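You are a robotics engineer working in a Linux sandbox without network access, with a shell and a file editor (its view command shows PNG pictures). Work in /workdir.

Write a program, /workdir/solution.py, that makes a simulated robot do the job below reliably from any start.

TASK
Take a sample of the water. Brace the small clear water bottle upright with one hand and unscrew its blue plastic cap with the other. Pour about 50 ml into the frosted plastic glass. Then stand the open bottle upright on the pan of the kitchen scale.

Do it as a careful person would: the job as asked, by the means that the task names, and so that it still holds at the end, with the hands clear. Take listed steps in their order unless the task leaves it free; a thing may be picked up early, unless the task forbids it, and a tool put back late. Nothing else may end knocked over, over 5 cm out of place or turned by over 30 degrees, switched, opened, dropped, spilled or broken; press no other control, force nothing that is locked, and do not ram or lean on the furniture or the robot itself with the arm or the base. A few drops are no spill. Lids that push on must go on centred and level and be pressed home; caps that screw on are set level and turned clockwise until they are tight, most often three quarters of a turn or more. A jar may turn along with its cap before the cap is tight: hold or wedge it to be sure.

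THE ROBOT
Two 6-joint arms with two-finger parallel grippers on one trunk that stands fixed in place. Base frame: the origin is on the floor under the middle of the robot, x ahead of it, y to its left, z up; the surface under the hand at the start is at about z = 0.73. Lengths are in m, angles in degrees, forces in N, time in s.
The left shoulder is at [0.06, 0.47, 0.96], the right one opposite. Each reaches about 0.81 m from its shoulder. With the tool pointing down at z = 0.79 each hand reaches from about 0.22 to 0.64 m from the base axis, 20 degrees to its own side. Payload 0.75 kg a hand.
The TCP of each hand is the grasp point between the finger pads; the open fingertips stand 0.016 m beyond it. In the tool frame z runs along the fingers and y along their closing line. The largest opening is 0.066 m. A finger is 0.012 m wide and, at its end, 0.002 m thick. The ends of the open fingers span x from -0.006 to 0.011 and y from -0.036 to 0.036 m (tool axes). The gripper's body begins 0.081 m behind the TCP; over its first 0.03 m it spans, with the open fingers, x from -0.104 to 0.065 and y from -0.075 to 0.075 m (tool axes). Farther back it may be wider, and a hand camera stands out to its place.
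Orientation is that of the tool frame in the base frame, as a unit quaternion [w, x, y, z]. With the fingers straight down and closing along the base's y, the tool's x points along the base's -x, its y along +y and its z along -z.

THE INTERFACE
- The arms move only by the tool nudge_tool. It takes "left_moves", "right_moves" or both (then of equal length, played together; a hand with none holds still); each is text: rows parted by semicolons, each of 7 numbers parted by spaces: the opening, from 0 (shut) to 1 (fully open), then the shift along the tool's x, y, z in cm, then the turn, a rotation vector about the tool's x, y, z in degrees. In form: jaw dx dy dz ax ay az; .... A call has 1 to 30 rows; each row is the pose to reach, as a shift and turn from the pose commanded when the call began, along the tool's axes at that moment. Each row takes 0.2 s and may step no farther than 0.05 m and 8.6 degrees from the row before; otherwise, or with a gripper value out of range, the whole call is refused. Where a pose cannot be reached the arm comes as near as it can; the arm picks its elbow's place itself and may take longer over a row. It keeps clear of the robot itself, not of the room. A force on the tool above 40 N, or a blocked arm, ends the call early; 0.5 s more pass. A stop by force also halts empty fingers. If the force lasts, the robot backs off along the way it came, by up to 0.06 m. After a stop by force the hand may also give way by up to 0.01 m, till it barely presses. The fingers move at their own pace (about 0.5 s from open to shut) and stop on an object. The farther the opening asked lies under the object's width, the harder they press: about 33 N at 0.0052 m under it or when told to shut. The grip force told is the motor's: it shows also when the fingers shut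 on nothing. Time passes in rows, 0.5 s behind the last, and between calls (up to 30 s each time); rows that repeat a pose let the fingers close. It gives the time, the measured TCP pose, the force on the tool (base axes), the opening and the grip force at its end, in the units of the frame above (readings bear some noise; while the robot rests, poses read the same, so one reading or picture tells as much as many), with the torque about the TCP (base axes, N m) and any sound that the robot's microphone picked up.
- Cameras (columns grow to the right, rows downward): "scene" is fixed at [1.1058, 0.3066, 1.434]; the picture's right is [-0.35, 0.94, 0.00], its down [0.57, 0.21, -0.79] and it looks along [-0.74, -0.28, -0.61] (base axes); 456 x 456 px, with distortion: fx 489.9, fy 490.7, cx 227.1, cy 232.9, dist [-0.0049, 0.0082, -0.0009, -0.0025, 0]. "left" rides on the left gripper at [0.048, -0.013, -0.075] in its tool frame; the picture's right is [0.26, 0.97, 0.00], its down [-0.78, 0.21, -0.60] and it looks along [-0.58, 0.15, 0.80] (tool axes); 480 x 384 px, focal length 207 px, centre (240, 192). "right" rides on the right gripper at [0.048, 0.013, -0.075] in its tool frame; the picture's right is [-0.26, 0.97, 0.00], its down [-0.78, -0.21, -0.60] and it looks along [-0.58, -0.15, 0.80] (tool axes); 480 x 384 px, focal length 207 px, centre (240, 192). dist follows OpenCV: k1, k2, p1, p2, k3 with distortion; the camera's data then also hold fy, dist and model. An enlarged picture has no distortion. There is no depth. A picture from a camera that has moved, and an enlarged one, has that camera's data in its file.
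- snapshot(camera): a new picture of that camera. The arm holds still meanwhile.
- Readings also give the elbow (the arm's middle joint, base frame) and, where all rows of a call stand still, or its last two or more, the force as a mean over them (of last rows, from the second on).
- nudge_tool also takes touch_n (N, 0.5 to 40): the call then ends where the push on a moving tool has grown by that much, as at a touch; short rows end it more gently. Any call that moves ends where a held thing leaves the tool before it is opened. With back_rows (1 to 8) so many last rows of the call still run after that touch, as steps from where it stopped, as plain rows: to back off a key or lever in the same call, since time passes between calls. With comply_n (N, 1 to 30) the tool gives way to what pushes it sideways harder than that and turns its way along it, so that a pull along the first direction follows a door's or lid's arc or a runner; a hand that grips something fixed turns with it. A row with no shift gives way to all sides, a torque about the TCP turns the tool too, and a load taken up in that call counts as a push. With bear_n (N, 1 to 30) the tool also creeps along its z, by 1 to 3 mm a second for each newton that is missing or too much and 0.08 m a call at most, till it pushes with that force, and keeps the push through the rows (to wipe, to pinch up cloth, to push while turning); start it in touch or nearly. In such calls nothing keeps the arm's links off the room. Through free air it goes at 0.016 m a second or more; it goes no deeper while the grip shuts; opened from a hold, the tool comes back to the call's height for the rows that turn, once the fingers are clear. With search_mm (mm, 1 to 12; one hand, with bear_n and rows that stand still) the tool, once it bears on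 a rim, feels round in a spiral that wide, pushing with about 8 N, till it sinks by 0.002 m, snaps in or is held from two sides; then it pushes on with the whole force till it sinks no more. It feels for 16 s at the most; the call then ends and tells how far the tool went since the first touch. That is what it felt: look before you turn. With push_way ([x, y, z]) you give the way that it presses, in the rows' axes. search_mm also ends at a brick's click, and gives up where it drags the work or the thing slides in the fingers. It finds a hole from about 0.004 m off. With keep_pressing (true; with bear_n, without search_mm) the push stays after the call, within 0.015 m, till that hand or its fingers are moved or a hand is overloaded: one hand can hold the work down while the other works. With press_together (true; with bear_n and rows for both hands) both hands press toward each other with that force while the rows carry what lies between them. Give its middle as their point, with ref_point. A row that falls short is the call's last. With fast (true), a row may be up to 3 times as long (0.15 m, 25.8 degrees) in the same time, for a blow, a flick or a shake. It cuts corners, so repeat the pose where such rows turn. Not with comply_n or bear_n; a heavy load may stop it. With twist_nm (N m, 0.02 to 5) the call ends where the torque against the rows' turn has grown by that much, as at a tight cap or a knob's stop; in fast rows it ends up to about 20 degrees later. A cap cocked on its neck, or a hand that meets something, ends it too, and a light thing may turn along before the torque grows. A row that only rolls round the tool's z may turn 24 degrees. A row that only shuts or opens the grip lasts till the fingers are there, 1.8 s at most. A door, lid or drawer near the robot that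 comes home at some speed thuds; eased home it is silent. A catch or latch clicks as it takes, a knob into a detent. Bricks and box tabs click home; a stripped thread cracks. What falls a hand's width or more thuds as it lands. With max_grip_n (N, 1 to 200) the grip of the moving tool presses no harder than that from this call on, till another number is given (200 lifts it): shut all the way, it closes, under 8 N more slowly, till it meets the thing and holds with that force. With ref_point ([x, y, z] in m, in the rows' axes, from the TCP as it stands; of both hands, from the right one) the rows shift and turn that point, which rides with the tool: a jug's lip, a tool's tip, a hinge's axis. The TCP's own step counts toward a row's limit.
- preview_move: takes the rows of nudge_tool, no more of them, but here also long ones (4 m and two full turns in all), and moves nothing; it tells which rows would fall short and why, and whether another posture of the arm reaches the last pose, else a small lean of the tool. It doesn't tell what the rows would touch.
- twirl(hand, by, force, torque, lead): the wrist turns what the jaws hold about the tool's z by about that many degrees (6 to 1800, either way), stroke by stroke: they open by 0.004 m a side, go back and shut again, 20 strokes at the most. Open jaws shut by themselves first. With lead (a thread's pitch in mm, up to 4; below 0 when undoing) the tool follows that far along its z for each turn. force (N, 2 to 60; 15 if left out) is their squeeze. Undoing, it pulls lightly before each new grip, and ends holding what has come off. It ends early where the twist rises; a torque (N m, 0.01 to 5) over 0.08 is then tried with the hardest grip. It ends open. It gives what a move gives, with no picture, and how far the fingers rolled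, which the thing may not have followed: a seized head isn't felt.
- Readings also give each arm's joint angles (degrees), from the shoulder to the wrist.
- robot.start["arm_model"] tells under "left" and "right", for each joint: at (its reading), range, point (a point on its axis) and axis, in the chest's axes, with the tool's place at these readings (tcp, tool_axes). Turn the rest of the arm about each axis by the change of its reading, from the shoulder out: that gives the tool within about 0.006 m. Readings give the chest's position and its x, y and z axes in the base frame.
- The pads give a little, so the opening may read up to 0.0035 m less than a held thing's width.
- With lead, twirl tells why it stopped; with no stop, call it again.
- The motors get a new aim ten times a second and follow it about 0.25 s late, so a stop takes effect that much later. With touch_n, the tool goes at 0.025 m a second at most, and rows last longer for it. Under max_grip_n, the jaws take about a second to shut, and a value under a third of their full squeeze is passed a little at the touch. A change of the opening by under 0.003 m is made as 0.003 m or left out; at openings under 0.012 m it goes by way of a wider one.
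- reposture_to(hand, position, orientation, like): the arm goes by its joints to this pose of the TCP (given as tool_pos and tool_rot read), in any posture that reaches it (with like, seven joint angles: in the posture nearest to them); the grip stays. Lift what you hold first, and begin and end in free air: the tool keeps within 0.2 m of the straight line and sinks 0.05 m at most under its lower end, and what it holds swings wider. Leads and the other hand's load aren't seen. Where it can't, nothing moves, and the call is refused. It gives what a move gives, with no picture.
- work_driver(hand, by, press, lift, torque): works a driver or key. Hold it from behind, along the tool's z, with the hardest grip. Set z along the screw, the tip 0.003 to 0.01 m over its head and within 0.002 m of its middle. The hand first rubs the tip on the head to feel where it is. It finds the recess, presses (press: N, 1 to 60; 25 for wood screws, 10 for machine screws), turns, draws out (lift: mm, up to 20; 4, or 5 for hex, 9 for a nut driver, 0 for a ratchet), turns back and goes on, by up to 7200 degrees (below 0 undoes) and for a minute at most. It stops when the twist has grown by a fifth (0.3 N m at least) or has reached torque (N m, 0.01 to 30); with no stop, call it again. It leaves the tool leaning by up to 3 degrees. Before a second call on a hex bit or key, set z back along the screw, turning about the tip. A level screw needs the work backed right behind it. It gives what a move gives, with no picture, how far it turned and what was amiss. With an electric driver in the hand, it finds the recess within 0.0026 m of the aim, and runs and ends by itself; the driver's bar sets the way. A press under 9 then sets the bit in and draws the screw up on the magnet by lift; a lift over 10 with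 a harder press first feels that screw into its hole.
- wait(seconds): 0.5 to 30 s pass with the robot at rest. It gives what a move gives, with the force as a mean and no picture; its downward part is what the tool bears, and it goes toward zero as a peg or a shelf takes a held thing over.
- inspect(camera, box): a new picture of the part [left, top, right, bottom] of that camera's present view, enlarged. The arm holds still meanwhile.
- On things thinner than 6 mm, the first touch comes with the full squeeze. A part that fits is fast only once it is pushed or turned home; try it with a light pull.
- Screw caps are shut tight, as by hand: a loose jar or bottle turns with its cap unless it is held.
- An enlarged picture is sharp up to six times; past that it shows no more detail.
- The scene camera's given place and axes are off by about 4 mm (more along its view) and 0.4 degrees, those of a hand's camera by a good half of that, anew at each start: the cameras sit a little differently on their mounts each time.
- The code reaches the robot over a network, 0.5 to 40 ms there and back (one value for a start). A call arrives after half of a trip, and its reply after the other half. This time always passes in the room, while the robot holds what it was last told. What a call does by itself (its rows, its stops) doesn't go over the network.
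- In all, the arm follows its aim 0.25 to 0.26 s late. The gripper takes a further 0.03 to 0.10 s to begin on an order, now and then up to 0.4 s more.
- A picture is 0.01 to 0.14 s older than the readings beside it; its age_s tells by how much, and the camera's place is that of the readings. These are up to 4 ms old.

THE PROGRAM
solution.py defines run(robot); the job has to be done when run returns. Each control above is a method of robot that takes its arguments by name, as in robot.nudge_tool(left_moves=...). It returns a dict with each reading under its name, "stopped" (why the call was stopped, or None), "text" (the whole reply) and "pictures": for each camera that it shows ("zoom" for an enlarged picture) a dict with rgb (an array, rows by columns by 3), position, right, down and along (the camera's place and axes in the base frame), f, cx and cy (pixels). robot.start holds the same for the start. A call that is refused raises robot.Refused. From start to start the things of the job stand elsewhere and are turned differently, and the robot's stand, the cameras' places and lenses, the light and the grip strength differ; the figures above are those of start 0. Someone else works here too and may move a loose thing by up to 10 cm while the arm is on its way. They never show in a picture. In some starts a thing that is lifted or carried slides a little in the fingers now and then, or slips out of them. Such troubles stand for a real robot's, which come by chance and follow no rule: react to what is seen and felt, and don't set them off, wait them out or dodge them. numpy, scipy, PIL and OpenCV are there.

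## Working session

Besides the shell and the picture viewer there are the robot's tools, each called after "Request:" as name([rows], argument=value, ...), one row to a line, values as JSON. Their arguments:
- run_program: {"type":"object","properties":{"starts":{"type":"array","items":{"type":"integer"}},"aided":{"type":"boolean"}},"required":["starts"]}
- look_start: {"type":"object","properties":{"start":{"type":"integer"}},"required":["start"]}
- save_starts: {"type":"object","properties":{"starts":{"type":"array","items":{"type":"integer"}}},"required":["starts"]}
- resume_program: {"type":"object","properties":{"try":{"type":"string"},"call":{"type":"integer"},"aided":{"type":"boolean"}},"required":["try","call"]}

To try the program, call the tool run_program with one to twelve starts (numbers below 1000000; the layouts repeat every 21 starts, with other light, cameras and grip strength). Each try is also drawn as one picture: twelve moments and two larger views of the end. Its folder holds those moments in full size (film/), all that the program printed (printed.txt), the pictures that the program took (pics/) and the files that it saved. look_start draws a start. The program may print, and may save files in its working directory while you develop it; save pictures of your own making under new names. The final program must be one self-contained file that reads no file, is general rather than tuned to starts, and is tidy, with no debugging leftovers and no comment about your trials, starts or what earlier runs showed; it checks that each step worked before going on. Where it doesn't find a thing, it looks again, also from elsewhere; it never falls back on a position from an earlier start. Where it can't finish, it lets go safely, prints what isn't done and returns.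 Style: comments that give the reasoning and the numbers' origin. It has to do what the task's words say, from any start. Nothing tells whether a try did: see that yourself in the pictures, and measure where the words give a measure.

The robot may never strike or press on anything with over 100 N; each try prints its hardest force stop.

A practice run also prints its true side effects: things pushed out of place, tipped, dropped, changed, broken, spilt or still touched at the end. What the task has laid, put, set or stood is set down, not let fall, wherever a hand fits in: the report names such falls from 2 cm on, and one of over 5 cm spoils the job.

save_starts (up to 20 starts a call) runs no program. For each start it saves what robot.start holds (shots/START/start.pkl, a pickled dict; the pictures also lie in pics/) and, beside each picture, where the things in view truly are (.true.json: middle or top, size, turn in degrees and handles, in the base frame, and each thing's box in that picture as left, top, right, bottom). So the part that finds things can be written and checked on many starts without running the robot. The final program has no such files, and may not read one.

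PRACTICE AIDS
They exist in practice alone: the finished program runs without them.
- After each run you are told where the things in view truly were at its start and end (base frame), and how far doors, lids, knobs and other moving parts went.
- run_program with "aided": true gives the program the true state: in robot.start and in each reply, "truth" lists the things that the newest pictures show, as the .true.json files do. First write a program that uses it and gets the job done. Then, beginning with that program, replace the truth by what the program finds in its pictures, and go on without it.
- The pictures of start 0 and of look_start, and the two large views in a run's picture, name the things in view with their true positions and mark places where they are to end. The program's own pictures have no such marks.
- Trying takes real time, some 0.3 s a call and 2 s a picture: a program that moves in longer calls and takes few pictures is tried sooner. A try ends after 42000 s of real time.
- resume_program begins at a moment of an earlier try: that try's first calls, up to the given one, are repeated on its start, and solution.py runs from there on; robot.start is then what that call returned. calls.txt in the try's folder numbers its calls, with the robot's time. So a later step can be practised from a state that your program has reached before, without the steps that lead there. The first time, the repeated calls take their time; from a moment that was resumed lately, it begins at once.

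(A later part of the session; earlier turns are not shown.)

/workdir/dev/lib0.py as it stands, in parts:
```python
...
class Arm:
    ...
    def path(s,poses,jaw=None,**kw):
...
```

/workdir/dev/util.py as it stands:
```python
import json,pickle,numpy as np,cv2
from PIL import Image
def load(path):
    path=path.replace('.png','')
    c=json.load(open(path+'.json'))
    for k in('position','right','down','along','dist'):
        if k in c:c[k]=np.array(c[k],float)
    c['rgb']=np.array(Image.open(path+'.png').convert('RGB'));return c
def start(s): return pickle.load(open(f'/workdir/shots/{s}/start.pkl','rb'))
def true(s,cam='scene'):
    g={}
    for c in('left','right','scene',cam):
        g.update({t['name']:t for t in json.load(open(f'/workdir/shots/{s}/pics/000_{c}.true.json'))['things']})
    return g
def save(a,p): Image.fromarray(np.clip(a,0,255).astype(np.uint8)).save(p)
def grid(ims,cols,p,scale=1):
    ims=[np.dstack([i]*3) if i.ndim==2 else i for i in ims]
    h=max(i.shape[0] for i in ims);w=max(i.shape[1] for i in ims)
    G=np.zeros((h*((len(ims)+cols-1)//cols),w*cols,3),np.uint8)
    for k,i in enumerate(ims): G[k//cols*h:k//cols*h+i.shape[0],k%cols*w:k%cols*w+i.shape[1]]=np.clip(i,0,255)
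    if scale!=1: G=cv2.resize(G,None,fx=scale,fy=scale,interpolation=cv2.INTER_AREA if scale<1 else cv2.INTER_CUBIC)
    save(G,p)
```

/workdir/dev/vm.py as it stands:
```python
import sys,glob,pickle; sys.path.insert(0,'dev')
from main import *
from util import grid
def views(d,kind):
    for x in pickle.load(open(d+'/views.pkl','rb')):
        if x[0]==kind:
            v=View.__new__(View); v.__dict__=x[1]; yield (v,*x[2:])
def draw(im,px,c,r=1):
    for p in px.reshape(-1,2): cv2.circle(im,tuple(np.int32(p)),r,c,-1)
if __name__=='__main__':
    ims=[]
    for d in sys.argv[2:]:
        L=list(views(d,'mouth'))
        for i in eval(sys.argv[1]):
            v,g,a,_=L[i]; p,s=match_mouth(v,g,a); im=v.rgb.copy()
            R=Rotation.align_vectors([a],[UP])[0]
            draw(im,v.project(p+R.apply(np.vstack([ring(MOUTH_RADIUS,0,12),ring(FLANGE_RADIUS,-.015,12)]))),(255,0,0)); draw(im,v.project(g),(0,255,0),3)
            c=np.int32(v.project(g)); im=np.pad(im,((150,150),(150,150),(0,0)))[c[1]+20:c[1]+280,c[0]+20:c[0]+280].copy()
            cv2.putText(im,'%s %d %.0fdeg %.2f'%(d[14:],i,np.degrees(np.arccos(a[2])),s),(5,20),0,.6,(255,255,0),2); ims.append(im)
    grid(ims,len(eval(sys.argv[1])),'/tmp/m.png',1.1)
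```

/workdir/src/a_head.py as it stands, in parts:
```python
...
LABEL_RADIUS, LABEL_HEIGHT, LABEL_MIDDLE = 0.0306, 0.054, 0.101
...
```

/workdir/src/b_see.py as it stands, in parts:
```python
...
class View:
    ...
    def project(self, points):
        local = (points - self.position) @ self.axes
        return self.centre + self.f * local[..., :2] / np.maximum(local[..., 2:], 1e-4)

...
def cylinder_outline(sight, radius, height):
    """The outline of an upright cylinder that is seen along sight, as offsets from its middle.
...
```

```bash
cd /workdir; python - <<'E'
import sys; sys.path.insert(0,'dev')
from vm import *
ims=[cv2.imread('runs/031_start%d/rest.png'%s)[...,::-1].copy() for s in(40,49)]
L=list(views('runs/031_start43','label'))
for v,g,r in L[-4:]:
    im=v.rgb.copy(); draw(im,v.project(g+cylinder_outline(g-v.position,LABEL_RADIUS,LABEL_HEIGHT)),(0,255,0)); draw(im,v.project(r[0]+cylinder_outline(r[0]-v.position,LABEL_RADIUS,LABEL_HEIGHT)),(255,0,0)); ims.append(im); print((r[0]-g)*1000,r[1])
grid(ims,3,'/tmp/m.png',1)
E
grep -E "plan_pour|MOUTH" runs/031_start40/log.txt | head -12 | cut -c1-250; grep -E "<< plan_pour" runs/031_start49/log.txt | cut -c1-250
```

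```text
[ 1.59317573 -2.38424529  1.29570305] 0.7708333333333334
[ -1.20670626 -10.82120422  14.37633085] 0.5416666666666666
[5.76807305 1.53846049 0.93551995] 0.4375
[ 0.47228857 -4.46762194  0.96454742] 0.375
#140 t=174.2 >> plan_pour
#140 t=174.4 << plan_pour (Plan(toward=np.float64(-131.15747368466222), azimuth=np.float64(-53.15747368466222), floor=0.033), array([ 0.7761,  0.1517,  1.677 , -0.0479,  1.3252, -0.0646])) bottle [0.342, -0.13, 0.924] 83.0 1 @ 174.1
MOUTH # 150 None score 0.68 cpu 0.07 trim [-0.4  0.   1.3] mouth in tool [-84.8   0.3 -20.3] lag [ 0.4 -0.3  1.4]
MOUTH # 154 None score 0.67 cpu 0.06 trim [-0.9  0.1  1.3] mouth in tool [-85.3   0.4 -20.3] lag [ 0.6 -1.4  2.3]
MOUTH # 158 None score 0.61 cpu 0.06 trim [-0.4  0.   1.3] mouth in tool [-84.8   0.3 -20.3] lag [-0.5 -1.3  0.6]
MOUTH # 162 None score 0.62 cpu 0.06 trim [-3.7  0.8  1.4] mouth in tool [-88.2   1.  -21. ] lag [ 0.3  0.2 -1.1]
MOUTH # 166 None score 0.65 cpu 0.06 trim [ 2.4 -0.8  2.6] mouth in tool [-82.   -0.6 -19.7] lag [-1.  -1.1  0.4]
MOUTH # 170 None score 0.65 cpu 0.06 trim [ 2.8 -1.3  2.6] mouth in tool [-81.7  -1.1 -19.7] lag [-0.6  0.8 -0. ]
MOUTH # 174 None score 0.67 cpu 0.06 trim [-0.5 -0.   2.6] mouth in tool [-84.9   0.2 -19.9] lag [-0.6  1.1 -0.7]
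MOUTH # 183 None score 0.66 cpu 0.07 trim [-1.4  0.4  2.7] mouth in tool [-85.8   0.7 -19.1] lag [-0.6  1.1 -0.7]
MOUTH # 187 None score 0.62 cpu 0.07 trim [-0.8  0.4  1.4] mouth in tool [-85.2   0.7 -20.7] lag [-0.7 -1.3  1. ]
MOUTH # 190 None score 0.64 cpu 0.07 trim [-0.9  0.5  1.7] mouth in tool [-85.2   0.7 -20.2] lag [-0.7 -1.3  1. ]
#139 t=183.6 << plan_pour (Plan(toward=np.float64(-135.34316480036327), azimuth=np.float64(-57.343164800363276), floor=0.033), array([0.9731, 0.1149, 1.7245, 0.0233, 1.2903, 0.048 ])) bottle [0.315, -0.123, 0.927] -158.0 0 @ 183.3
```

View /tmp/m.png

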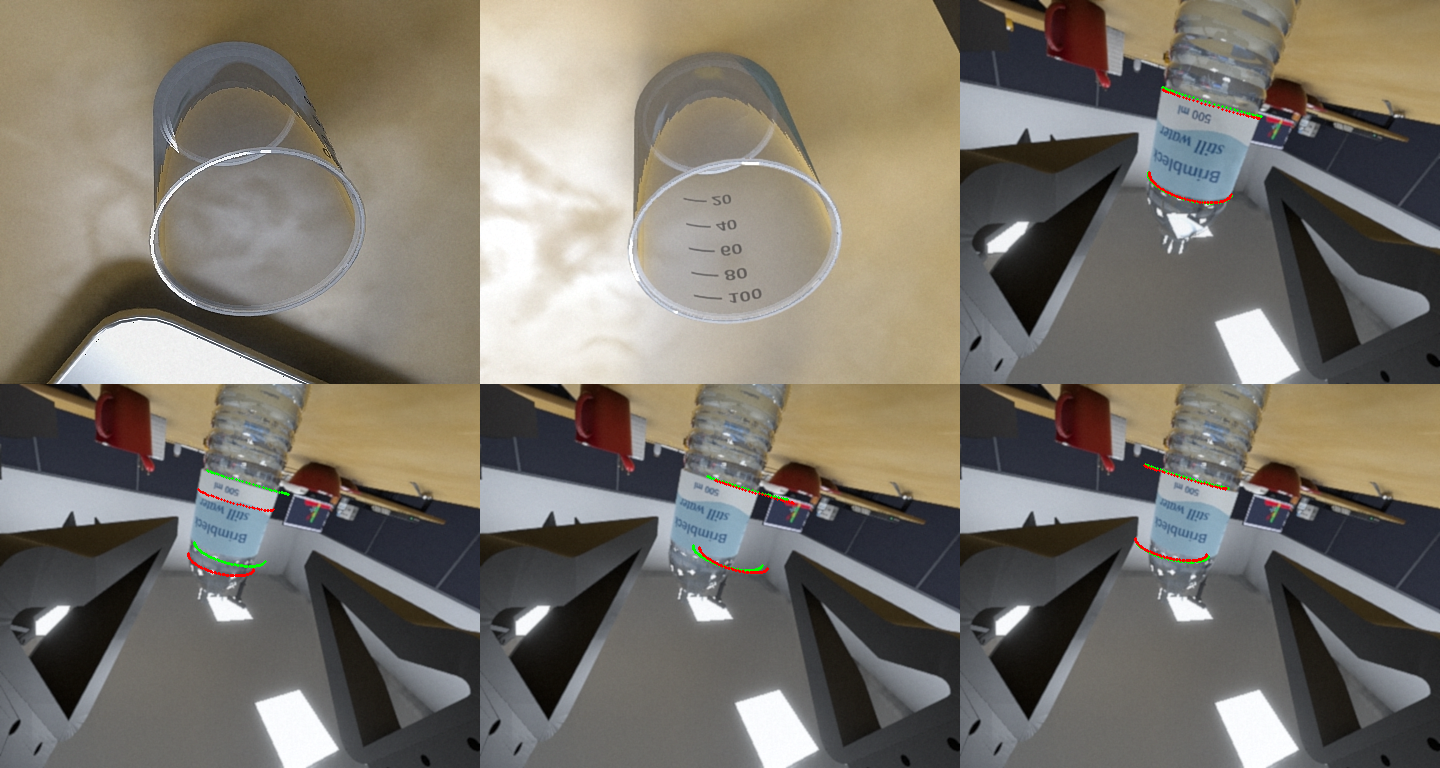

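```bash
cd /workdir; wc -l src/*; cat src/a_head.py; cat src/f_water.py
```

```text
   88 src/a_head.py
  281 src/b_see.py
  230 src/c_arm.py
  144 src/d_cal.py
  226 src/e_bench.py
  207 src/f_water.py
  570 src/g_job.py
 1746 total
"""Take a water sample: open the bottle, pour 50 ml into the glass, stand the bottle on the scale.

The left hand braces, pours and sets down, because only it reaches both the glass and the scale.
The right hand unscrews the cap and then lends its camera to watch the water rise. Lengths are in
m, volumes in ml, and angles in degrees except for joint angles and rotation vectors (radians).
"""
import collections
import contextlib
import copy
import itertools
import time

import cv2
import numpy as np
from scipy.optimize import least_squares
from scipy.spatial import cKDTree
from scipy.spatial.transform import Rotation

SAMPLE_ML = 50.0
TABLE = 0.73
UP = np.array([0.0, 0.0, 1.0])

# Sizes of the things, measured on the things themselves; heights count from each one's foot.
BOTTLE_RADIUS, BOTTLE_HEIGHT, MOUTH_RADIUS = 0.031, 0.192, 0.012
FLANGE_RADIUS, FLANGE_HEIGHT = 0.0159, 0.177  # the ring on the neck, under the cap
CAP_RADIUS, CAP_HEIGHT, CAP_MIDDLE = 0.015, 0.0155, 0.188
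LABEL_RADIUS, LABEL_HEIGHT, LABEL_MIDDLE = 0.0306, 0.054, 0.101
GLASS_RIM_RADIUS, GLASS_FOOT_RADIUS, GLASS_HEIGHT = 0.0283, 0.0235, 0.0655
SCALE_WIDTH, SCALE_LENGTH, SCALE_HEIGHT = 0.17, 0.22, 0.018
PAN_SHIFT = 0.018  # the pan's middle lies this far from the scale's, away from the display

# The level at which each thing is sighted: the cap's middle, the glass's rim, the scale's top.
LEVEL = {"cap": TABLE + CAP_MIDDLE, "glass": TABLE + GLASS_HEIGHT, "scale": TABLE + SCALE_HEIGHT}

# Middle and half size of the stretch of table that the hands can reach.
REACH_MIDDLE, REACH_HALF = np.array([0.5, 0.0]), np.array([0.33, 0.55])


class Unfinished(Exception):
    """A step failed for good."""


# ---------------------------------------------------------------------------------- geometry

def unit(vector):
    return vector / np.linalg.norm(vector, axis=-1, keepdims=True)


def rotation(vector):
    return cv2.Rodrigues(np.asarray(vector, float))[0]


def rotation_vector(matrix):
    return Rotation.from_matrix(matrix).as_rotvec()


def heading(azimuth):
    """The level unit vector that points this many degrees left of straight ahead."""
    return np.array([np.cos(np.radians(azimuth)), np.sin(np.radians(azimuth)), 0.0])


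def azimuth_of(vector):
    return np.degrees(np.arctan2(vector[1], vector[0]))


def tool_axes(azimuth, pitch):
    """A tool that points along a heading, pitched down, with its closing line level."""
    y = heading(azimuth + 90)
    z = heading(azimuth) * np.cos(np.radians(pitch)) - UP * np.sin(np.radians(pitch))
    return np.column_stack([np.cross(y, z), y, z])


def ring(radius, height=0.0, count=48):
    angles = np.linspace(0, 2 * np.pi, count, endpoint=False)
    return np.column_stack([radius * np.cos(angles), radius * np.sin(angles), np.full(count, height)])


def level_grid(middle, half, height, cell):
    """Points on a level plane, indexed [along x, along y]."""
    half = np.broadcast_to(half, 2)
    x, y = (np.arange(middle[i] - half[i], middle[i] + half[i], cell) for i in (0, 1))
    return np.stack(np.broadcast_arrays(x[:, None], y[None, :], height), axis=-1)


def gap_on_table(a, b):
    return np.linalg.norm((a - b)[..., :2], axis=-1)


# ---------------------------------------------------------------------------------- the held bottle

class Hold:
    """Where the bottle sits in the left hand, in the tool's axes, followed by the print on its label.

    Between the pads it can only slide along x and z, tip about y, and spin. The label's teal field
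    tells surely but roughly how far it has slid; small marks in the print then tell the rest.
    """

    SINKING = np.array([0.85, 1.05, -0.023])  # how the label seems to sink with the slides, and with a radian of tip

    def __init__(self, bench, foot):
        self.bench, self.gap, self.firm = bench, bench.left.gap, True
        self.change, self.mouth_trim = np.zeros(3), np.zeros(3)
        place, axes = bench.left.pose()
        self.foot, self.axis = (foot - place) @ axes, UP @ axes
        self.first_axis, self.middle = self.axis, self.foot + LABEL_MIDDLE * self.axis
        self.fine, self.coarse = self.unrolled(0.045, 62, 0.0002), self.unrolled(0.075, 47, 0.001)
        self.marks = self.traits = self.field = None

    def unrolled(self, reach, spread, cell):
        """The wall that faces the camera, in square cells from the label's middle: print slides on it unchanged."""
        side = unit(np.cross(self.axis, self.bench.left.eye - self.middle))
        angles = np.arange(-np.radians(spread), np.radians(spread), cell / LABEL_RADIUS)[:, None]
        return np.arange(-reach, reach, cell)[:, None, None] * self.axis + LABEL_RADIUS * (
            np.cos(angles) * np.cross(side, self.axis) + np.sin(angles) * side)

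    def look(self):
        """A picture of the left camera, placed in the tool's axes."""
        view = self.bench.snapshot("left")
        place, axes = self.bench.left.pose(view.joints)
        view.position, view.axes = (view.position - place) @ axes, axes.T @ view.axes
        return view

    def marks_in(self, view):
        """Small marks on the unrolled wall and their looks. The blue print shows best in red."""
        red = sample(view.logs()[..., 0], view.project(self.middle + self.fine))
        ink = np.uint8(np.clip(128 + 250 * (red - cv2.GaussianBlur(red, (0, 0), 14)), 0, 255))
        keys, traits = cv2.SIFT_create(contrastThreshold=0.01).detectAndCompute(ink, None)
        return sample(self.fine, np.array([[key.pt for key in keys]]) + 0.5)[0], traits

    def field_in(self, view):
        """How the teal changes up the wall, with the letters wiped out. Glints run upright and add little."""
        logs = sample(view.logs(1.0), view.project(self.middle + self.coarse))
        teal = cv2.morphologyEx(logs[..., 1] - logs[..., 0], cv2.MORPH_OPEN, np.ones((3, 3), np.uint8))
        return np.gradient(cv2.GaussianBlur(teal, (0, 0), 2.5), axis=0) * view.shows(self.middle + self.coarse)

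    def remember(self):
        """Note the label's looks before the first lift, when the cap no longer tints the shoulder."""
        view = self.look()
        marks, traits = self.marks_in(view)
        printed = np.abs(marks @ self.axis) < LABEL_HEIGHT / 2 - 0.002
        self.marks, self.traits = marks[printed], traits[printed]
        self.field = self.field_in(view)[45:-45, 6:-6].copy()  # leaves room for 45 mm of slide and 11 degrees of spin

    def sunk_in(self, view):
        return 0.001 * (45 - np.argmax(cv2.matchTemplate(self.field_in(view), self.field, cv2.TM_CCORR).max(axis=1)))

    def measure(self, view, sunk):
        """Slide along x and z, tip and spin since the grip; None if too few marks are found again.

        The small print repeats every 11 mm, so a mark has to have sunk about as far as the field.
        """
        marks, traits = self.marks_in(view)
        pairs = [(best.queryIdx, best.trainIdx) for best, second in cv2.BFMatcher().knnMatch(self.traits, traits, 2)
                 if best.distance < 0.8 * second.distance
                 and abs((self.marks[best.queryIdx] - marks[best.trainIdx]) @ self.first_axis - sunk) < 0.006]
        if len(pairs) < 8:
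            return None
        before, now = self.marks[np.array(pairs)[:, 0]], marks[np.array(pairs)[:, 1]]
        shifts = now - before
        agree = max(np.linalg.norm(shifts[:, None] - shifts, axis=-1) < 0.004, key=np.sum)
        if agree.sum() < 8:
            return None

        def misses(change):
            turned = before[agree] @ (rotation([0, change[2], 0]) @ rotation(change[3] * self.first_axis)).T
            pixels = view.project(self.middle + [change[0], 0, change[1]] + turned)
            # What the marks leave open is drawn toward no change: a pixel counts as 3 mm or 3 degrees.
            return np.append(pixels - view.project(self.middle + now[agree]), change[1:] / [0.003, 0.05, 0.2])

        return least_squares(misses, [np.median(shifts[agree, 0]), 0, 0, 0], x_scale=[1e-3, 1e-3, 0.03, 0.03],
                             loss="cauchy").x

    def update(self):
        """Look at the seat. Small slides leave it firm; from 15 mm on the pads come near the shoulder."""
        if self.marks is None:
            return self.remember()
        gap, view = self.bench.left.gap, self.look()
        sunk = self.sunk_in(view)
        change = self.measure(view, sunk)
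        if gap < self.gap - 0.004:
            # The pads have come onto the shoulder, which begins 30 mm above them, or onto the neck.
            self.change = np.array([np.interp(gap, (2 * MOUTH_RADIUS, self.gap), (0.06, 0.025)), 0.0, 0.0])
        elif change is not None and abs(change[:3] @ self.SINKING - sunk) < 0.005:
            self.change = change[:3]
        else:  # the field does not bear the marks out, and by itself tells only of a slide
            self.change[0] += sunk - self.change @ self.SINKING
        self.firm &= np.hypot(*self.change[:2]) < 0.015 and abs(self.change[2]) < np.radians(13)
        self.axis = rotation([0, self.change[2], 0]) @ self.first_axis
        self.foot = self.middle + [self.change[0], 0, self.change[1]] - LABEL_MIDDLE * self.axis

    def mouth(self):
        return self.foot + BOTTLE_HEIGHT * self.axis + self.mouth_trim

    def sight_mouth(self):
        """Put the mouth where the right camera sees it, or else leave that to the label.

        The label, which the grip squashes, tells little of a tip, and 6 degrees move the mouth by 1 cm.
        """
        place, axes = self.bench.left.pose()
        mouth = place + axes @ self.mouth()
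        view = self.bench.close_up("right", mouth, 0.055)
        seen, score = (mouth, 0.0) if view is None else match_mouth(view, mouth, axes @ self.axis)
        if score > 0.28:
            # The likeliest shift onto that line of sight: the label may be 8 mm off along x and z, the hand 2 mm.
            spread, across = np.array([0.008, 0.002, 0.008]), np.cross(np.eye(3), unit(seen - view.position) @ axes)
            miss = (seen - mouth) @ axes + self.mouth_trim
            self.mouth_trim = spread * np.linalg.lstsq(across * spread, across @ miss, rcond=1e-6)[0]


# ---------------------------------------------------------------------------------- the water

# The glass's floor and its printed marks: ml, and height above its foot.
MARK_ML, MARK_HEIGHT = (0, 20, 40, 60, 80, 100), (0.002, 0.0148, 0.0266, 0.0377, 0.0481, 0.0579)
THIN_STREAM = 7.0  # ml a second in a stream that just shows


class Gauge:
    """Reads the water on the glass's far wall, which the right camera sees through the opening.

    Water turns whatever is behind it bluer, by 0.2 to 0.3 in log colour, while shade and exposure
    leave the ratio of blue to red alone. So each picture is compared with one of the dry glass.
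    """

    HEIGHTS = np.arange(0.002, 0.054, 0.0005)

    def __init__(self, bench):
        self.bench, self.volume = bench, 0.0
        # The dry pictures are renewed as the bottle comes near; the oldest is from before any drop.
        self.dry, self.readings = collections.deque(maxlen=4), []
        self.rim = self.wall = self.open = self.latest = self.still = None

    def aim(self):
        """Take up the glass from where the right camera is now."""
        self.rim = self.bench.where("glass")
        eye = self.bench.outlook("right").position - self.rim
        heights, angles = self.HEIGHTS[:, None], np.radians(azimuth_of(-eye) + np.arange(-56, 57, 2))
        radius = np.interp(heights, (0, GLASS_HEIGHT), (GLASS_FOOT_RADIUS, GLASS_RIM_RADIUS)) - 0.0007
        self.wall = np.stack(np.broadcast_arrays(
            radius * np.cos(angles), radius * np.sin(angles), heights - GLASS_HEIGHT), axis=-1)
        at_rim = self.wall + (eye - self.wall) * self.wall[..., 2:] / (self.wall[..., 2:] - eye[2])
        self.open = np.linalg.norm(at_rim, axis=-1) < GLASS_RIM_RADIUS - 0.002
        if self.volume < 5:
            self.dry.clear()
            self.dry.append(self.look()[0])
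        self.still = None

    def look(self):
        """How blue the far wall is, and the time of that picture."""
        for _ in range(2):
            view = self.bench.close_up("right", self.rim - UP * 0.02, 0.055)
            taken = self.bench.now - view.age
            rim, share = fit_glass(view, self.rim)
            if share > 0.45 and gap_on_table(rim, self.bench.where("glass")) < 0.012:
                self.rim, logs = rim, sample(view.logs(1.0), view.project(rim + self.wall))
                return logs[..., 2] - logs[..., 0], taken
        raise Interrupted("the glass has moved or is hidden")

    def measure(self):
        """Note the ml in the glass; tells whether a stream runs into it."""
        self.latest, taken = self.look()
        rows = self.open.sum(axis=1) >= 12

        def changed_since(earlier):
            return ((np.abs(self.latest - earlier) > 0.07) & self.open)[rows].sum(axis=1)

        # The stream wets up to a third of a row; the waves' middle is where 60% of it are wet.
        top = np.argmax(np.cumsum(np.append(0, changed_since(self.dry[0]) / self.open[rows].sum(axis=1) - 0.6)))
        self.volume = np.interp(self.HEIGHTS[rows][top - 1], MARK_HEIGHT, MARK_ML) if top else 0.0
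        # Drops that an earlier pour has left on the wall are no stream.
        above = changed_since(self.dry[0] if self.still is None else self.still)[top + 8:]
        running = len(above) < 3 or np.percentile(above, 30) >= 3
        self.readings.append((taken, self.volume))
        if self.volume < 3 and not running:
            self.dry.append(self.latest)
        return running

    def read(self):
        """The ml in the glass and the ml a second that come; medians over 2.4 s pass over waves and glints."""
        running, now = self.measure(), self.bench.now
        recent = [reading for reading in self.readings if reading[0] > now - 2.4]
        flow = np.median([(late[1] - early[1]) / (late[0] - early[0]) for early, late in
                          itertools.combinations(recent, 2) if late[0] > early[0] + 0.4] or [0.0])
        volume = np.median([volume + flow * (now - taken) for taken, volume in recent[-5:]])
        return volume, max(flow, running * (THIN_STREAM if len(recent) < 4 else 1.0))

    def at_rest(self):
        """The ml in the glass once the waves have died down."""
        self.readings.clear()
        for seconds in (0.8, 0.2, 0.2):
            self.bench.pause(seconds)
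            self.measure()
        self.still = self.latest
        return np.median(np.array(self.readings)[:, 1])
```

```bash
cd /workdir; cat src/g_job.py
```

```text
# ---------------------------------------------------------------------------------- the job

BODY_FORCE, CAP_FORCE = 28, 25  # N: enough for a hand-tight cap, and the bottle's thin wall still springs back
GRIP_HEIGHT = 0.105  # on the label, as near the water's middle as the camera below the hand allows
GRIP_PITCH = 10  # takes the wrist 2 cm over the glass, should that stand behind the hand
CAP_REACH = 0.011  # the cap's middle beyond the TCP, so that the fingertips miss the neck's ring
LOW_CARRY = 0.013  # of the shut bottle's foot: just clear, since it hangs by its cap alone
HIGH_CARRY = 0.1  # of the open bottle's foot: 3 cm over the glass
EASY_STRETCH = 0.66  # from the left shoulder; 5 cm farther out it can stall under the full bottle
START_TILT, LAST_TILT = 40, 100  # a nearly full bottle begins to pour at 50, an empty one ends at 100
FINE_TILT = 76  # from here on the water's surface is over 70 cm2, so that small steps are needed
ENOUGH_ML = SAMPLE_ML - 4  # the least that can be added is about 8 ml
SINK = 0.006  # a thing is set down this far past where it should bear; the soft arm then presses with a few N
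STOP_LAG = 0.5  # s that water still comes: the arm's delay of 0.25, tipping back, and the fall

# A pour: the azimuth that the bottle tips toward, the tool's before it tips, and the least height of both.
Plan = collections.namedtuple("Plan", "toward azimuth floor")


def on_table(point, height=0.0):
    return np.append(point[:2], TABLE + height)


class Job:
    def __init__(self, robot):
        self.bench = Bench(robot)
        self.left, self.right, self.where = self.bench.left, self.bench.right, self.bench.where
        self.left_is_level = False
        self.hold = None  # while the left hand has the bottle
        self.spot = self.azimuth = None  # where the left hand took it, and from which way
        self.gauge = Gauge(self.bench)

    # ------------------------------------------------------------------ getting ready

    def look_round(self):
        bench = self.bench
        missing = [thing for thing in LEVEL if not bench.search("scene", thing, bench.first["scene"])]
        for arm in (self.left, self.right):
            bench.park(arm)
            bench.overviews.append(bench.snapshot(arm.side))
        bench.overviews.append(bench.snapshot("scene"))
        for thing in missing:
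            bench.locate(thing, (self.left, self.right), bench.overviews[-1])
        bench.survey(self.left, 4)
        bench.survey(self.right, 3)

    def grip_pose(self, foot, azimuth, back=0.0, rise=0.0):
        """The left hand nearly level at the bottle on this foot, its pads 5 mm past the widest line."""
        return foot + UP * (GRIP_HEIGHT + rise) + heading(azimuth) * (0.005 - back), tool_axes(azimuth, GRIP_PITCH)

    def way_in(self, table, foot, spare):
        """The best azimuth for the left hand to come to a bottle on this foot or leave it, and its worth.

        The worth is the hand's clearance up to 28 mm, less a little for a turned wrist.
        """
        best = (None, 0.0)
        for swivel in (0, 10, -10, 20, -20, 30, -30):
            azimuth = self.left.bearing(foot) + swivel
            low = [self.grip_pose(foot, azimuth, back) for back in (0.0, 0.045, 0.09)]
            high = [self.grip_pose(foot, azimuth, rise=HIGH_CARRY), self.grip_pose(foot, azimuth, 0.14, 0.2)]
            worth = min(0.028, *(table.clearance(place + HAND @ axes.T) for place, axes in low)) - 0.0002 * abs(swivel)
            if worth > best[1] and self.left.solve(low + high, self.left.posture(foot, -50), spare):
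                best = (azimuth, worth)
        return best

    def approach(self, table, cap, wanted):
        """The way in to the bottle under this cap, if it is worth enough and the cap can be turned there."""
        if self.right.from_above(cap + UP * 0.09, spare=6) is not None:
            azimuth, worth = self.way_in(table, on_table(cap), spare=8)
            if worth > wanted:
                return azimuth, worth
        return None, -np.inf

    def overstretch(self, point):
        return max(0.0, gap_on_table(point, self.left.shoulder) - EASY_STRETCH)

    def work_spot(self, table):
        """The nearest bare spot, with a clear way to it, where both hands can work on the bottle."""
        cap, best = self.where("cap"), (None, -np.inf)
        spots = level_grid(REACH_MIDDLE, REACH_HALF, LEVEL["cap"], 0.025).reshape(-1, 3)
        spots = spots[(table.room(spots) > BOTTLE_RADIUS + 0.035) & (gap_on_table(spots, self.right.shoulder) < 0.52)
                      & (gap_on_table(spots, self.left.shoulder) < 0.74)]
        for spot in spots[np.argsort(gap_on_table(spots, cap))]:
            # 1 cm of clearance is worth a way of 25 cm, or 5 cm of overstretch.
            toll = 0.04 * gap_on_table(spot, cap) + 0.2 * self.overstretch(spot)
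            way = table.room(np.linspace(cap, spot, 30))
            if 0.028 - toll > best[1] and way.min() > min(BOTTLE_RADIUS + 0.02, way[0] - 0.003):
                worth = self.approach(table, spot, 0.008)[1] - toll
                if worth > best[1]:
                    best = (spot, worth)
        if best[0] is None:
            raise Unfinished("there is no free spot where both hands reach the bottle")
        return best[0]

    def take_cap(self, pitch, roll, force):
        """Shut the right hand on the cap, correcting by its camera on the way down.

        Returns False, with the hand above the bottle, if the cap is not where it was expected.
        """
        arm, bench, planned = self.right, self.bench, self.where("cap")
        above = arm.from_above(planned + UP * 0.1, pitch, roll)
        if above is None:
            return False
        arm.glide(above)
        axes = arm.pose(above)[1]
        for rise in (0.1, 0.04, 0.0):
            arm.move(self.where("cap") - axes[:, 2] * CAP_REACH + UP * rise * 0.9, axes, step=0.012)
            arm.settle(0.001 + 0.04 * rise)
            if not bench.sight("right", "cap", half=0.04) or gap_on_table(self.where("cap"), planned) > 0.025:
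                arm.move(*arm.pose(above))
                return False
        arm.move(self.where("cap") - axes[:, 2] * CAP_REACH, axes)
        arm.settle()
        arm.grip(force)
        if not self.holds_cap():
            arm.release()
            arm.move(*arm.pose(above))
            return False
        return True

    def holds_cap(self):
        return abs(self.right.gap - 2 * CAP_RADIUS) < 0.006

    def move_bottle(self, spot):
        """Carry the shut bottle by its cap, just clear of the table."""
        arm, cap = self.right, self.where("cap")
        # A leaning hand reaches farther; it leans enough to keep the elbow well bent, if it can.
        pitch = next((pitch for spare, flattest in ((35, 55), (10, 40)) for pitch in range(90, flattest - 1, -5)
                      if all(arm.from_above(end + UP * 0.1, pitch, spare=spare) is not None for end in (cap, spot))),
                     None)
        if pitch is None:
            raise Unfinished("the bottle is out of the right hand's reach")
        if not self.take_cap(pitch, 0, CAP_FORCE):
            return
        axes = tool_axes(arm.bearing(spot), pitch)
        place = spot - axes[:, 2] * CAP_REACH
        try:
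            arm.shift(UP * LOW_CARRY, step=0.005)
            arm.settle(0.003)
            arm.move(place + UP * LOW_CARRY, axes, step=0.012)
            arm.settle(0.003)
            arm.move(place - UP * SINK, step=0.004, free=False)
            arm.sink()
        finally:
            arm.release()
            place, axes = arm.pose()
            self.bench.calibration.new_spot("cap", place + axes[:, 2] * CAP_REACH)
            arm.shift(UP * 0.06, step=0.015)
        self.bench.sight("right", "cap")

    # ------------------------------------------------------------------ bracing and opening

    def level_left_hand(self, azimuth):
        """Turn the left hand from pointing down to level, high above the table."""
        arm, place = self.left, on_table(self.left.shoulder + 0.46 * heading(azimuth / 2), SAFE_HEIGHT - TABLE + 0.03)
        arm.swing(arm.solve([(place, tool_axes(azimuth / 2, GRIP_PITCH))], arm.posture(place, -50))[0])
        self.left_is_level = True

    def sight_label(self, foot):
        """The foot of the upright bottle whose label the left camera shows near this foot; or None."""
        view = self.bench.snapshot("left")
        for aside in (0.0, 0.015, -0.015):
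            label, share = fit_label(view, foot + UP * LABEL_MIDDLE + aside * self.left.pose()[1][:, 1])
            if share > 0.55 and gap_on_table(label, foot) < 0.03 and abs(label[2] - LABEL_MIDDLE - foot[2]) < 0.009:
                return np.append(label[:2], foot[2])
        return None

    def close_on_bottle(self, foot, azimuth):
        """Come up to the bottle, steering by its label, and shut the left hand. False if it is not there."""
        arm = self.left
        for back in (0.09, 0.06):
            arm.move(*self.grip_pose(foot, azimuth, back), step=0.02)
            arm.settle(0.002)
            foot = self.sight_label(foot)
            if foot is None:
                return False
        arm.move(*self.grip_pose(foot, azimuth, 0.055))
        arm.settle(0.0008)
        arm.move(*self.grip_pose(foot, azimuth), step=0.006)
        arm.grip(BODY_FORCE)
        # The thin wall gives by about 1 cm under the pads.
        if not 0.042 < arm.gap < 2 * BOTTLE_RADIUS + 0.002:
            arm.release()
            arm.move(*self.grip_pose(foot, azimuth, 0.09), step=0.008)
            return False
        self.hold, self.spot, self.azimuth = Hold(self.bench, foot), foot, azimuth
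        return True

    def grip_bottle(self, azimuth):
        """Bring the left hand down behind the bottle and take it, unless something has moved meanwhile."""
        arm, bench = self.left, self.bench
        foot, glass = on_table(self.where("cap")), self.where("glass")
        if not self.left_is_level:
            self.level_left_hand(azimuth)
        waiting = arm.solve([self.grip_pose(foot, azimuth, 0.14, 0.2)], arm.posture(foot, -50))[0]
        arm.glide(waiting)
        try:
            arm.move(*self.grip_pose(foot, azimuth, 0.14, 0.12), step=0.02)  # the camera level with the cap
            bench.sight("scene", "glass", half=0.11)
            if (bench.sight("left", "cap") and gap_on_table(self.where("cap"), foot) < 0.02
                    and gap_on_table(self.where("glass"), glass) < 0.015):
                self.close_on_bottle(on_table(self.where("cap")), azimuth)
        finally:
            if self.hold is None:
                arm.release()
                arm.move(*arm.pose(waiting))

    def brace(self):
        """End with the left hand holding the bottle on the table, where the right can reach its cap."""
        wanted, slack = 0.016, 0.02
        for _ in range(6):
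            self.bench.locate("cap", (self.right,))
            self.bench.locate("glass", (self.right,))
            table = FreeTable(self.bench)
            azimuth = self.approach(table, self.where("cap"), wanted)[0]
            if azimuth is None or self.overstretch(self.where("cap")) > slack:
                if self.left_is_level:
                    self.level_left_hand(0.0)
                try:
                    self.move_bottle(self.work_spot(table))
                finally:
                    self.bench.park(self.right)
                wanted, slack = 0.005, 0.09  # there is no better spot than this one
            else:
                self.grip_bottle(azimuth)
                if self.hold:
                    return
        raise Unfinished("the left hand gets no hold of the bottle")

    def unscrew(self):
        """Turn the cap left by nearly the wrist's whole range, till a light pull lifts it off."""
        arm, loose = self.right, False
        self.bench.calibration.new_spot("cap", self.spot)  # the grip may have shifted it a little
        for force in (CAP_FORCE, CAP_FORCE, 33, 33, 33):  # 33 N is all that the fingers have
            if not self.take_cap(90, -160, force):
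                if loose:
                    print("the cap has slipped out of the right hand")
                    return
                continue
            place, axes = arm.pose(arm.aim)
            try:
                # The thread lifts the cap by about 2.5 mm in a turn.
                arm.follow([(place + UP * 0.0025 * angle / 360, rotation(UP * np.radians(angle)) @ axes)
                            for angle in np.linspace(0, 320, 44)[1:]], free=False)
                before, held = arm.pose()[0], self.left.pose()[0]
                arm.shift(UP * 0.014, step=0.003, free=False)
                if self.holds_cap() and (arm.pose()[0] - before - (self.left.pose()[0] - held))[2] > 0.007:
                    loose = True
                    arm.shift(UP * 0.05, step=0.012)
                    if self.holds_cap():
                        return
                else:
                    arm.move(before, step=0.004, free=False)
            except Interrupted as trouble:
                print("gripping the cap anew:", trouble)
            arm.release()
            arm.move(place + UP * 0.09)
        raise Unfinished("the cap does not come off")

    def lay_cap_down(self):
        """Set the cap on bare table, far enough off for the hand's camera mount to miss the bottle."""
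        arm, table, bottle = self.right, FreeTable(self.bench), self.spot
        if not self.holds_cap():
            return self.bench.park(arm)
        spots = level_grid(REACH_MIDDLE, REACH_HALF, TABLE + CAP_HEIGHT / 2 + CAP_REACH, 0.02).reshape(-1, 3)
        reach = gap_on_table(spots, arm.shoulder)
        spots = spots[(reach > 0.3) & (reach < 0.5) & (spots[:, 0] > 0.31) & (gap_on_table(spots, bottle) > 0.2)
                      & (spots[:, 1] < bottle[1])]
        spot = spots[np.argmax(np.minimum(table.room(spots), 0.13) - 0.1 * gap_on_table(spots, bottle))]
        if table.room(spot) < 0.05:
            raise Unfinished("there is no room for the cap")
        arm.glide(arm.from_above(on_table(spot, BOTTLE_HEIGHT + 0.07)))
        arm.move(spot + UP * 0.02)
        arm.settle(0.003)
        arm.move(spot + UP * 0.002, step=0.005, free=False)
        arm.sink()
        arm.release()
        self.bench.park(arm)

    # ------------------------------------------------------------------ the open bottle

    def standing(self, foot, azimuth, plumb=1.0):
        """The left tool's pose for the bottle's foot at a place, with this share of its lean taken out."""
        axes = tool_axes(azimuth, GRIP_PITCH)
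        axes = rotation(plumb * Rotation.align_vectors([UP], [axes @ self.hold.axis])[0].as_rotvec()) @ axes
        return foot - axes @ self.hold.foot, axes

    def held_foot(self):
        place, axes = self.left.pose()
        return place + axes @ self.hold.foot

    def carry(self, foot, azimuth, step=0.016, free=True):
        """Move the open bottle, as plumb as the wrist can make it. At 8 cm a second the water stays calm."""
        for plumb in (1.0, 0.7, 0.4):
            with contextlib.suppress(Unreachable):
                return self.left.move(*self.standing(foot, azimuth, plumb), step=step, turn=4, free=free)
        self.left.move(*self.standing(foot, azimuth, 0.0), step=step, turn=4, free=free)

    def check_hold(self):
        self.hold.update()
        if not self.hold.firm:
            raise Interrupted("the bottle has slipped")

    def drawn_in(self, foot):
        """The place toward the left shoulder where lifting gets easy, or as far as the table is bare."""
        way = foot - np.linspace(0, self.overstretch(foot), 8)[:, None] * heading(self.left.bearing(foot))
        bare = np.append(FreeTable(self.bench).room(way[1:]) > BOTTLE_RADIUS + 0.012, False)
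        return way[np.argmin(bare)]

    def lift(self):
        """Raise the open bottle, looking at its seat on the way, and take it anew if it has slipped."""
        for _ in range(6):
            if self.hold is None and not self.close_on_bottle(self.spot, self.azimuth):
                raise Unfinished("the bottle does not stand where it left the hand")
            try:
                self.check_hold()
                for height in (0.03, HIGH_CARRY):
                    foot = self.held_foot()
                    if foot[2] < TABLE + height - 0.01:
                        self.carry(on_table(self.drawn_in(foot), height), azimuth_of(self.left.pose()[1][:, 2]))
                        self.left.settle(0.004)
                        self.check_hold()
                return
            except Interrupted as trouble:
                print("taking the bottle anew:", trouble)
                self.put_back()
        raise Unfinished("the bottle cannot be lifted in a firm hold")

    def set_down(self, foot, azimuth):
        """Lower the bottle till its foot bears, which holds the tool back above its aim, and let go."""
        arm = self.left
        if self.held_foot()[2] - foot[2] > 0.03:
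            self.carry(foot + UP * 0.025, azimuth)
            arm.settle(0.002)
        for depth in np.arange(SINK, 0.045, SINK):
            self.carry(foot - UP * depth, azimuth, step=0.004, free=False)
            arm.sink()
            if arm.off_aim()[2] > SINK / 2:
                break
        self.let_go_of_bottle()

    def let_go_of_bottle(self):
        """Open the left hand and draw it straight back, as the fingers clear the wall by only 2 mm."""
        self.left.release()
        self.hold = None
        self.left.shift(-0.09 * heading(azimuth_of(self.left.pose(self.left.aim)[1][:, 2])) + UP * 0.005, step=0.008)

    def put_back(self):
        """Stand the bottle where it was taken from, if the left hand still has it."""
        self.hold.update()
        if self.left.gap < MOUTH_RADIUS:
            return self.let_go_of_bottle()
        foot = self.held_foot()
        if gap_on_table(foot, self.spot) > 0.03:
            for place in (foot, self.spot):
                self.carry(on_table(place, HIGH_CARRY), self.azimuth)
        self.set_down(self.spot, self.azimuth)

    def withdraw(self):
        """Take the empty left hand up and back, clear of everything."""
        place, axes = self.left.pose(self.left.aim)
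        self.left.move(on_table(place - 0.04 * axes[:, 2], SAFE_HEIGHT - TABLE))

    # ------------------------------------------------------------------ pouring

    def load(self):
        """Points of the left hand and round the held bottle's foot, in the tool's axes."""
        return np.vstack([HAND, self.hold.foot + ring(BOTTLE_RADIUS, count=16) @ self.standing(UP, 0.0)[1]])

    def pouring(self, plan, tilt):
        """The left tool's pose for the bottle tilted by so much with its lip over the glass."""
        way = heading(plan.toward)
        turn = rotation(np.cross(UP, way) * np.radians(tilt))
        axes = turn @ self.standing(UP, plan.azimuth)[1]
        lip = axes @ self.hold.mouth() + turn @ way * MOUTH_RADIUS
        # The lip keeps 26 mm above the rim, or as much more as keeps hand and foot above the plan's
        # floor. It stops short of the middle by what the stream arcs forward, at 0.09 m/s.
        fall = max(0.026, plan.floor + lip[2] - (self.load() @ axes[2]).min() - GLASS_HEIGHT)
        return on_table(self.where("glass"), GLASS_HEIGHT + fall) - way * 0.09 * np.sqrt(2 * fall / 9.81) - lip, axes

    def beside_glass(self, plan):
        """The foot's place and the tool's azimuth from which the bottle is tipped."""
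        return on_table(self.where("glass"), HIGH_CARRY) - 0.075 * heading(plan.toward), plan.azimuth

    def plan_pour(self):
        """A way to pour that clears everything with the lip low, and the right arm's joints to watch it.

        The bottle tips to the hand's right, by a roll of the wrist, and lies on the lower finger.
        Tipping it forward as well raises the gripper's rail, but only the pads' friction holds it that
        way, and from about 30 degrees on it would swivel between them.
        """
        table, glass, load, choices = FreeTable(self.bench), self.where("glass"), self.load(), []
        for swivel, forward, floor in itertools.product(range(-36, 61, 12), (0, 12), (0.033, 0.048, 0.065)):
            azimuth = self.left.bearing(glass) + swivel
            plan = Plan(azimuth - 90 + forward, azimuth, floor)
            poses = [self.pouring(plan, tilt) for tilt in (START_TILT, 55, 70, 85, LAST_TILT)]
            room = min(table.clearance(place + load @ axes.T) for place, axes in poses)
            if room > 0.012:
                toll = 0.3 * poses[3][0][2] + 0.00005 * abs(swivel) + 0.0002 * forward
                choices.append((min(room, 0.015) - toll, plan, [self.standing(*self.beside_glass(plan))] + poses))
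        for _, plan, poses in sorted(choices, key=lambda choice: -choice[0]):
            if self.left.solve(poses, self.left.posture(glass, -50), spare=8):
                lookout = self.lookout(plan)
                if lookout is not None:
                    return plan, lookout
        raise Unfinished("the hands cannot pour and watch where the glass stands")

    def lookout(self, plan):
        """Joints that give the right camera a clear view of the glass past the left hand; or None.

        From 53 degrees above, the opening shows the far wall right down to the floor. For a far
        glass the hand has to point forward, and then rolls to turn its camera down.
        """
        arm, choices = self.right, []
        middle = on_table(self.where("glass"), 0.03)
        poses = [self.standing(*self.beside_glass(plan))] + [self.pouring(plan, tilt) for tilt in (START_TILT, 60, 80, 90)]
        left = cKDTree(np.vstack([place + HAND @ axes.T for place, axes in poses]))
        for swivel, pitch, roll in itertools.product(range(-20, 61, 10), range(90, 10, -10), (0, -90, 90, -160, 160)):
            sight = tool_axes(arm.bearing(middle) + swivel, 53)[:, 2]
            eye = middle - 0.36 * sight
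            axes = tool_axes(arm.bearing(eye), pitch) @ rotation(UP * np.radians(roll))
            place = eye - axes @ arm.eye
            view = np.linalg.norm(np.cross(left.data - middle, sight), axis=1).min()
            if view > 0.025 and sight @ axes @ arm.eye_axes[:, 2] > np.cos(np.radians(33)):
                apart = left.query(place + HAND @ axes.T)[0].min()
                toll = 0.0001 * abs(swivel) + 0.00002 * (90 - pitch + abs(roll))
                choices += [(min(view, 0.045) + min(apart, 0.06) - toll, place, axes, roll)] * int(apart > 0.035)
        for spare, (_, place, axes, roll) in itertools.product((30, 4), sorted(choices, key=lambda choice: -choice[0])):
            path = arm.solve([(place, axes)], arm.posture(place, 60, roll), spare)
            if path and self.bench.in_sight(arm, path[0], "glass"):
                return path[0]
        return None

    def pour(self):
        """Bring the bottle and the right camera to the glass, fill that, and right the bottle again."""
        bench = self.bench
        if self.gauge.volume > ENOUGH_ML:
            return
        self.lift()
        bench.search("scene", "glass")
        glass, (plan, lookout) = self.where("glass"), self.plan_pour()
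        self.carry(*self.beside_glass(plan))
        try:
            self.right.glide(lookout)
            self.right.settle(0.004)
            if not bench.search("right", "glass"):
                bench.locate("glass", (self.right,))
                raise Interrupted("the glass was not under the bottle")
            if gap_on_table(self.where("glass"), glass) > 0.015:
                raise Interrupted("the glass has moved")
            self.check_hold()
            try:
                self.left.move(*self.pouring(plan, START_TILT), step=0.012, turn=5)
                self.left.settle(0.003)
                self.gauge.aim()
                print(f"poured {self.fill(plan):.0f} ml")
            finally:
                self.tip_back(plan, START_TILT)
                self.carry(*self.beside_glass(plan))
        finally:
            bench.park(self.right)

    def tip_back(self, plan, tilt):
        """Come back to this tilt by 7 degrees a row, with the lip kept over the glass for the last drops."""
        now = np.degrees(np.arccos(min(1.0, (self.left.pose(self.left.aim)[1] @ self.hold.axis)[2])))
        if now > tilt + 1:
            tilts = np.linspace(now, tilt, int(np.ceil((now - tilt) / 7.5)) + 1)[1:]
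            self.left.follow([self.pouring(plan, each) for each in tilts], hold=0)

    def tip_on(self, plan, tilt):
        """Tip on from this tilt, step by step, till the water is about to reach the mark; returns that tilt.

        Past the first drops each degree lets up to 15 ml more out, and 4 degrees give 10 ml a second.
        """
        stepped, flow = self.bench.now, 0.0
        while tilt < LAST_TILT:
            if flow < 1:
                self.check_hold()
                self.hold.sight_mouth()
            volume, flow = self.gauge.read()
            missing = SAMPLE_ML - volume
            if missing < 2 + flow * STOP_LAG:  # running water reads about 2 ml low
                return tilt
            if (flow < 1 and volume < 3) or (missing > 3 * flow and self.bench.now > stepped + 1.2):
                tilt += 2 if missing > 25 and tilt < FINE_TILT else 1
                self.left.follow([self.pouring(plan, tilt)], hold=0)
                stepped = self.bench.now
            else:
                self.bench.pause(0.1)
        raise Unfinished(f"the bottle gave only {self.gauge.volume:.0f} ml")

    def fill(self, plan):
        """Pour, read the calm water, and top it up if it falls short; returns the ml."""
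        tilt = START_TILT
        for _ in range(4):
            tilt = max(self.tip_on(plan, tilt) - 14, START_TILT - 10)  # far enough back to stop the stream at once
            self.tip_back(plan, tilt)
            volume = self.gauge.at_rest()
            if volume > ENOUGH_ML:
                break
        return volume

    # ------------------------------------------------------------------ finishing

    def stand_on_scale(self):
        bench = self.bench
        self.lift()
        try:
            bench.locate("scale", (self.right,))
        except Lost:
            print("the left arm hides the scale; going by where it was last seen")
        pan = self.where("scale")
        azimuth = self.way_in(FreeTable(bench), pan, spare=4)[0]
        if azimuth is None:
            raise Unfinished("the left hand has no way to the scale")
        self.carry(on_table(pan, HIGH_CARRY), azimuth)
        self.check_hold()
        bench.sight("scene", "scale", half=0.11)
        if gap_on_table(self.where("scale"), pan) > 0.015:
            raise Interrupted("the scale has moved")
        self.spot, self.azimuth = self.where("scale"), azimuth
        self.set_down(self.spot, azimuth)
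        self.left.move(*self.grip_pose(self.spot, azimuth, 0.09))
        foot = self.sight_label(self.spot)
        self.withdraw()
        if foot is None:
            raise Unfinished("the bottle is not seen upright on the pan")

    def give_up(self):
        """Set down whatever is held and take the hands away, as far as that can be done."""
        def clear_right_hand():
            if self.hold and self.holds_cap():
                self.lay_cap_down()
            self.right.release()
            self.bench.park(self.right)

        def clear_left_hand():
            if self.hold:
                self.put_back()
            self.withdraw()

        for step in (clear_right_hand, clear_left_hand):
            try:
                persist(step)
            except Unfinished as trouble:
                print("a hand could not be cleared:", trouble)


def persist(step, tries=5):
    """Do a step, and begin it again whenever it is interrupted."""
    for _ in range(tries - 1):
        try:
            return step()
        except Interrupted as trouble:
            print("trying again:", trouble)
    return step()


def run(robot):
    job = Job(robot)
    steps = {"finding the things": job.look_round, "bracing the bottle": job.brace,
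             "unscrewing the cap": job.unscrew, "laying the cap down": job.lay_cap_down,
             "pouring the sample": job.pour, "standing the bottle on the scale": job.stand_on_scale}
    for done, step in enumerate(steps.values()):
        try:
            persist(step)
        except Exception as trouble:  # whatever went wrong, the bottle must not stay in the air
            print(f"giving up: {trouble}. Not done: {', '.join(list(steps)[done:])}")
            return job.give_up()
    print("done")
```

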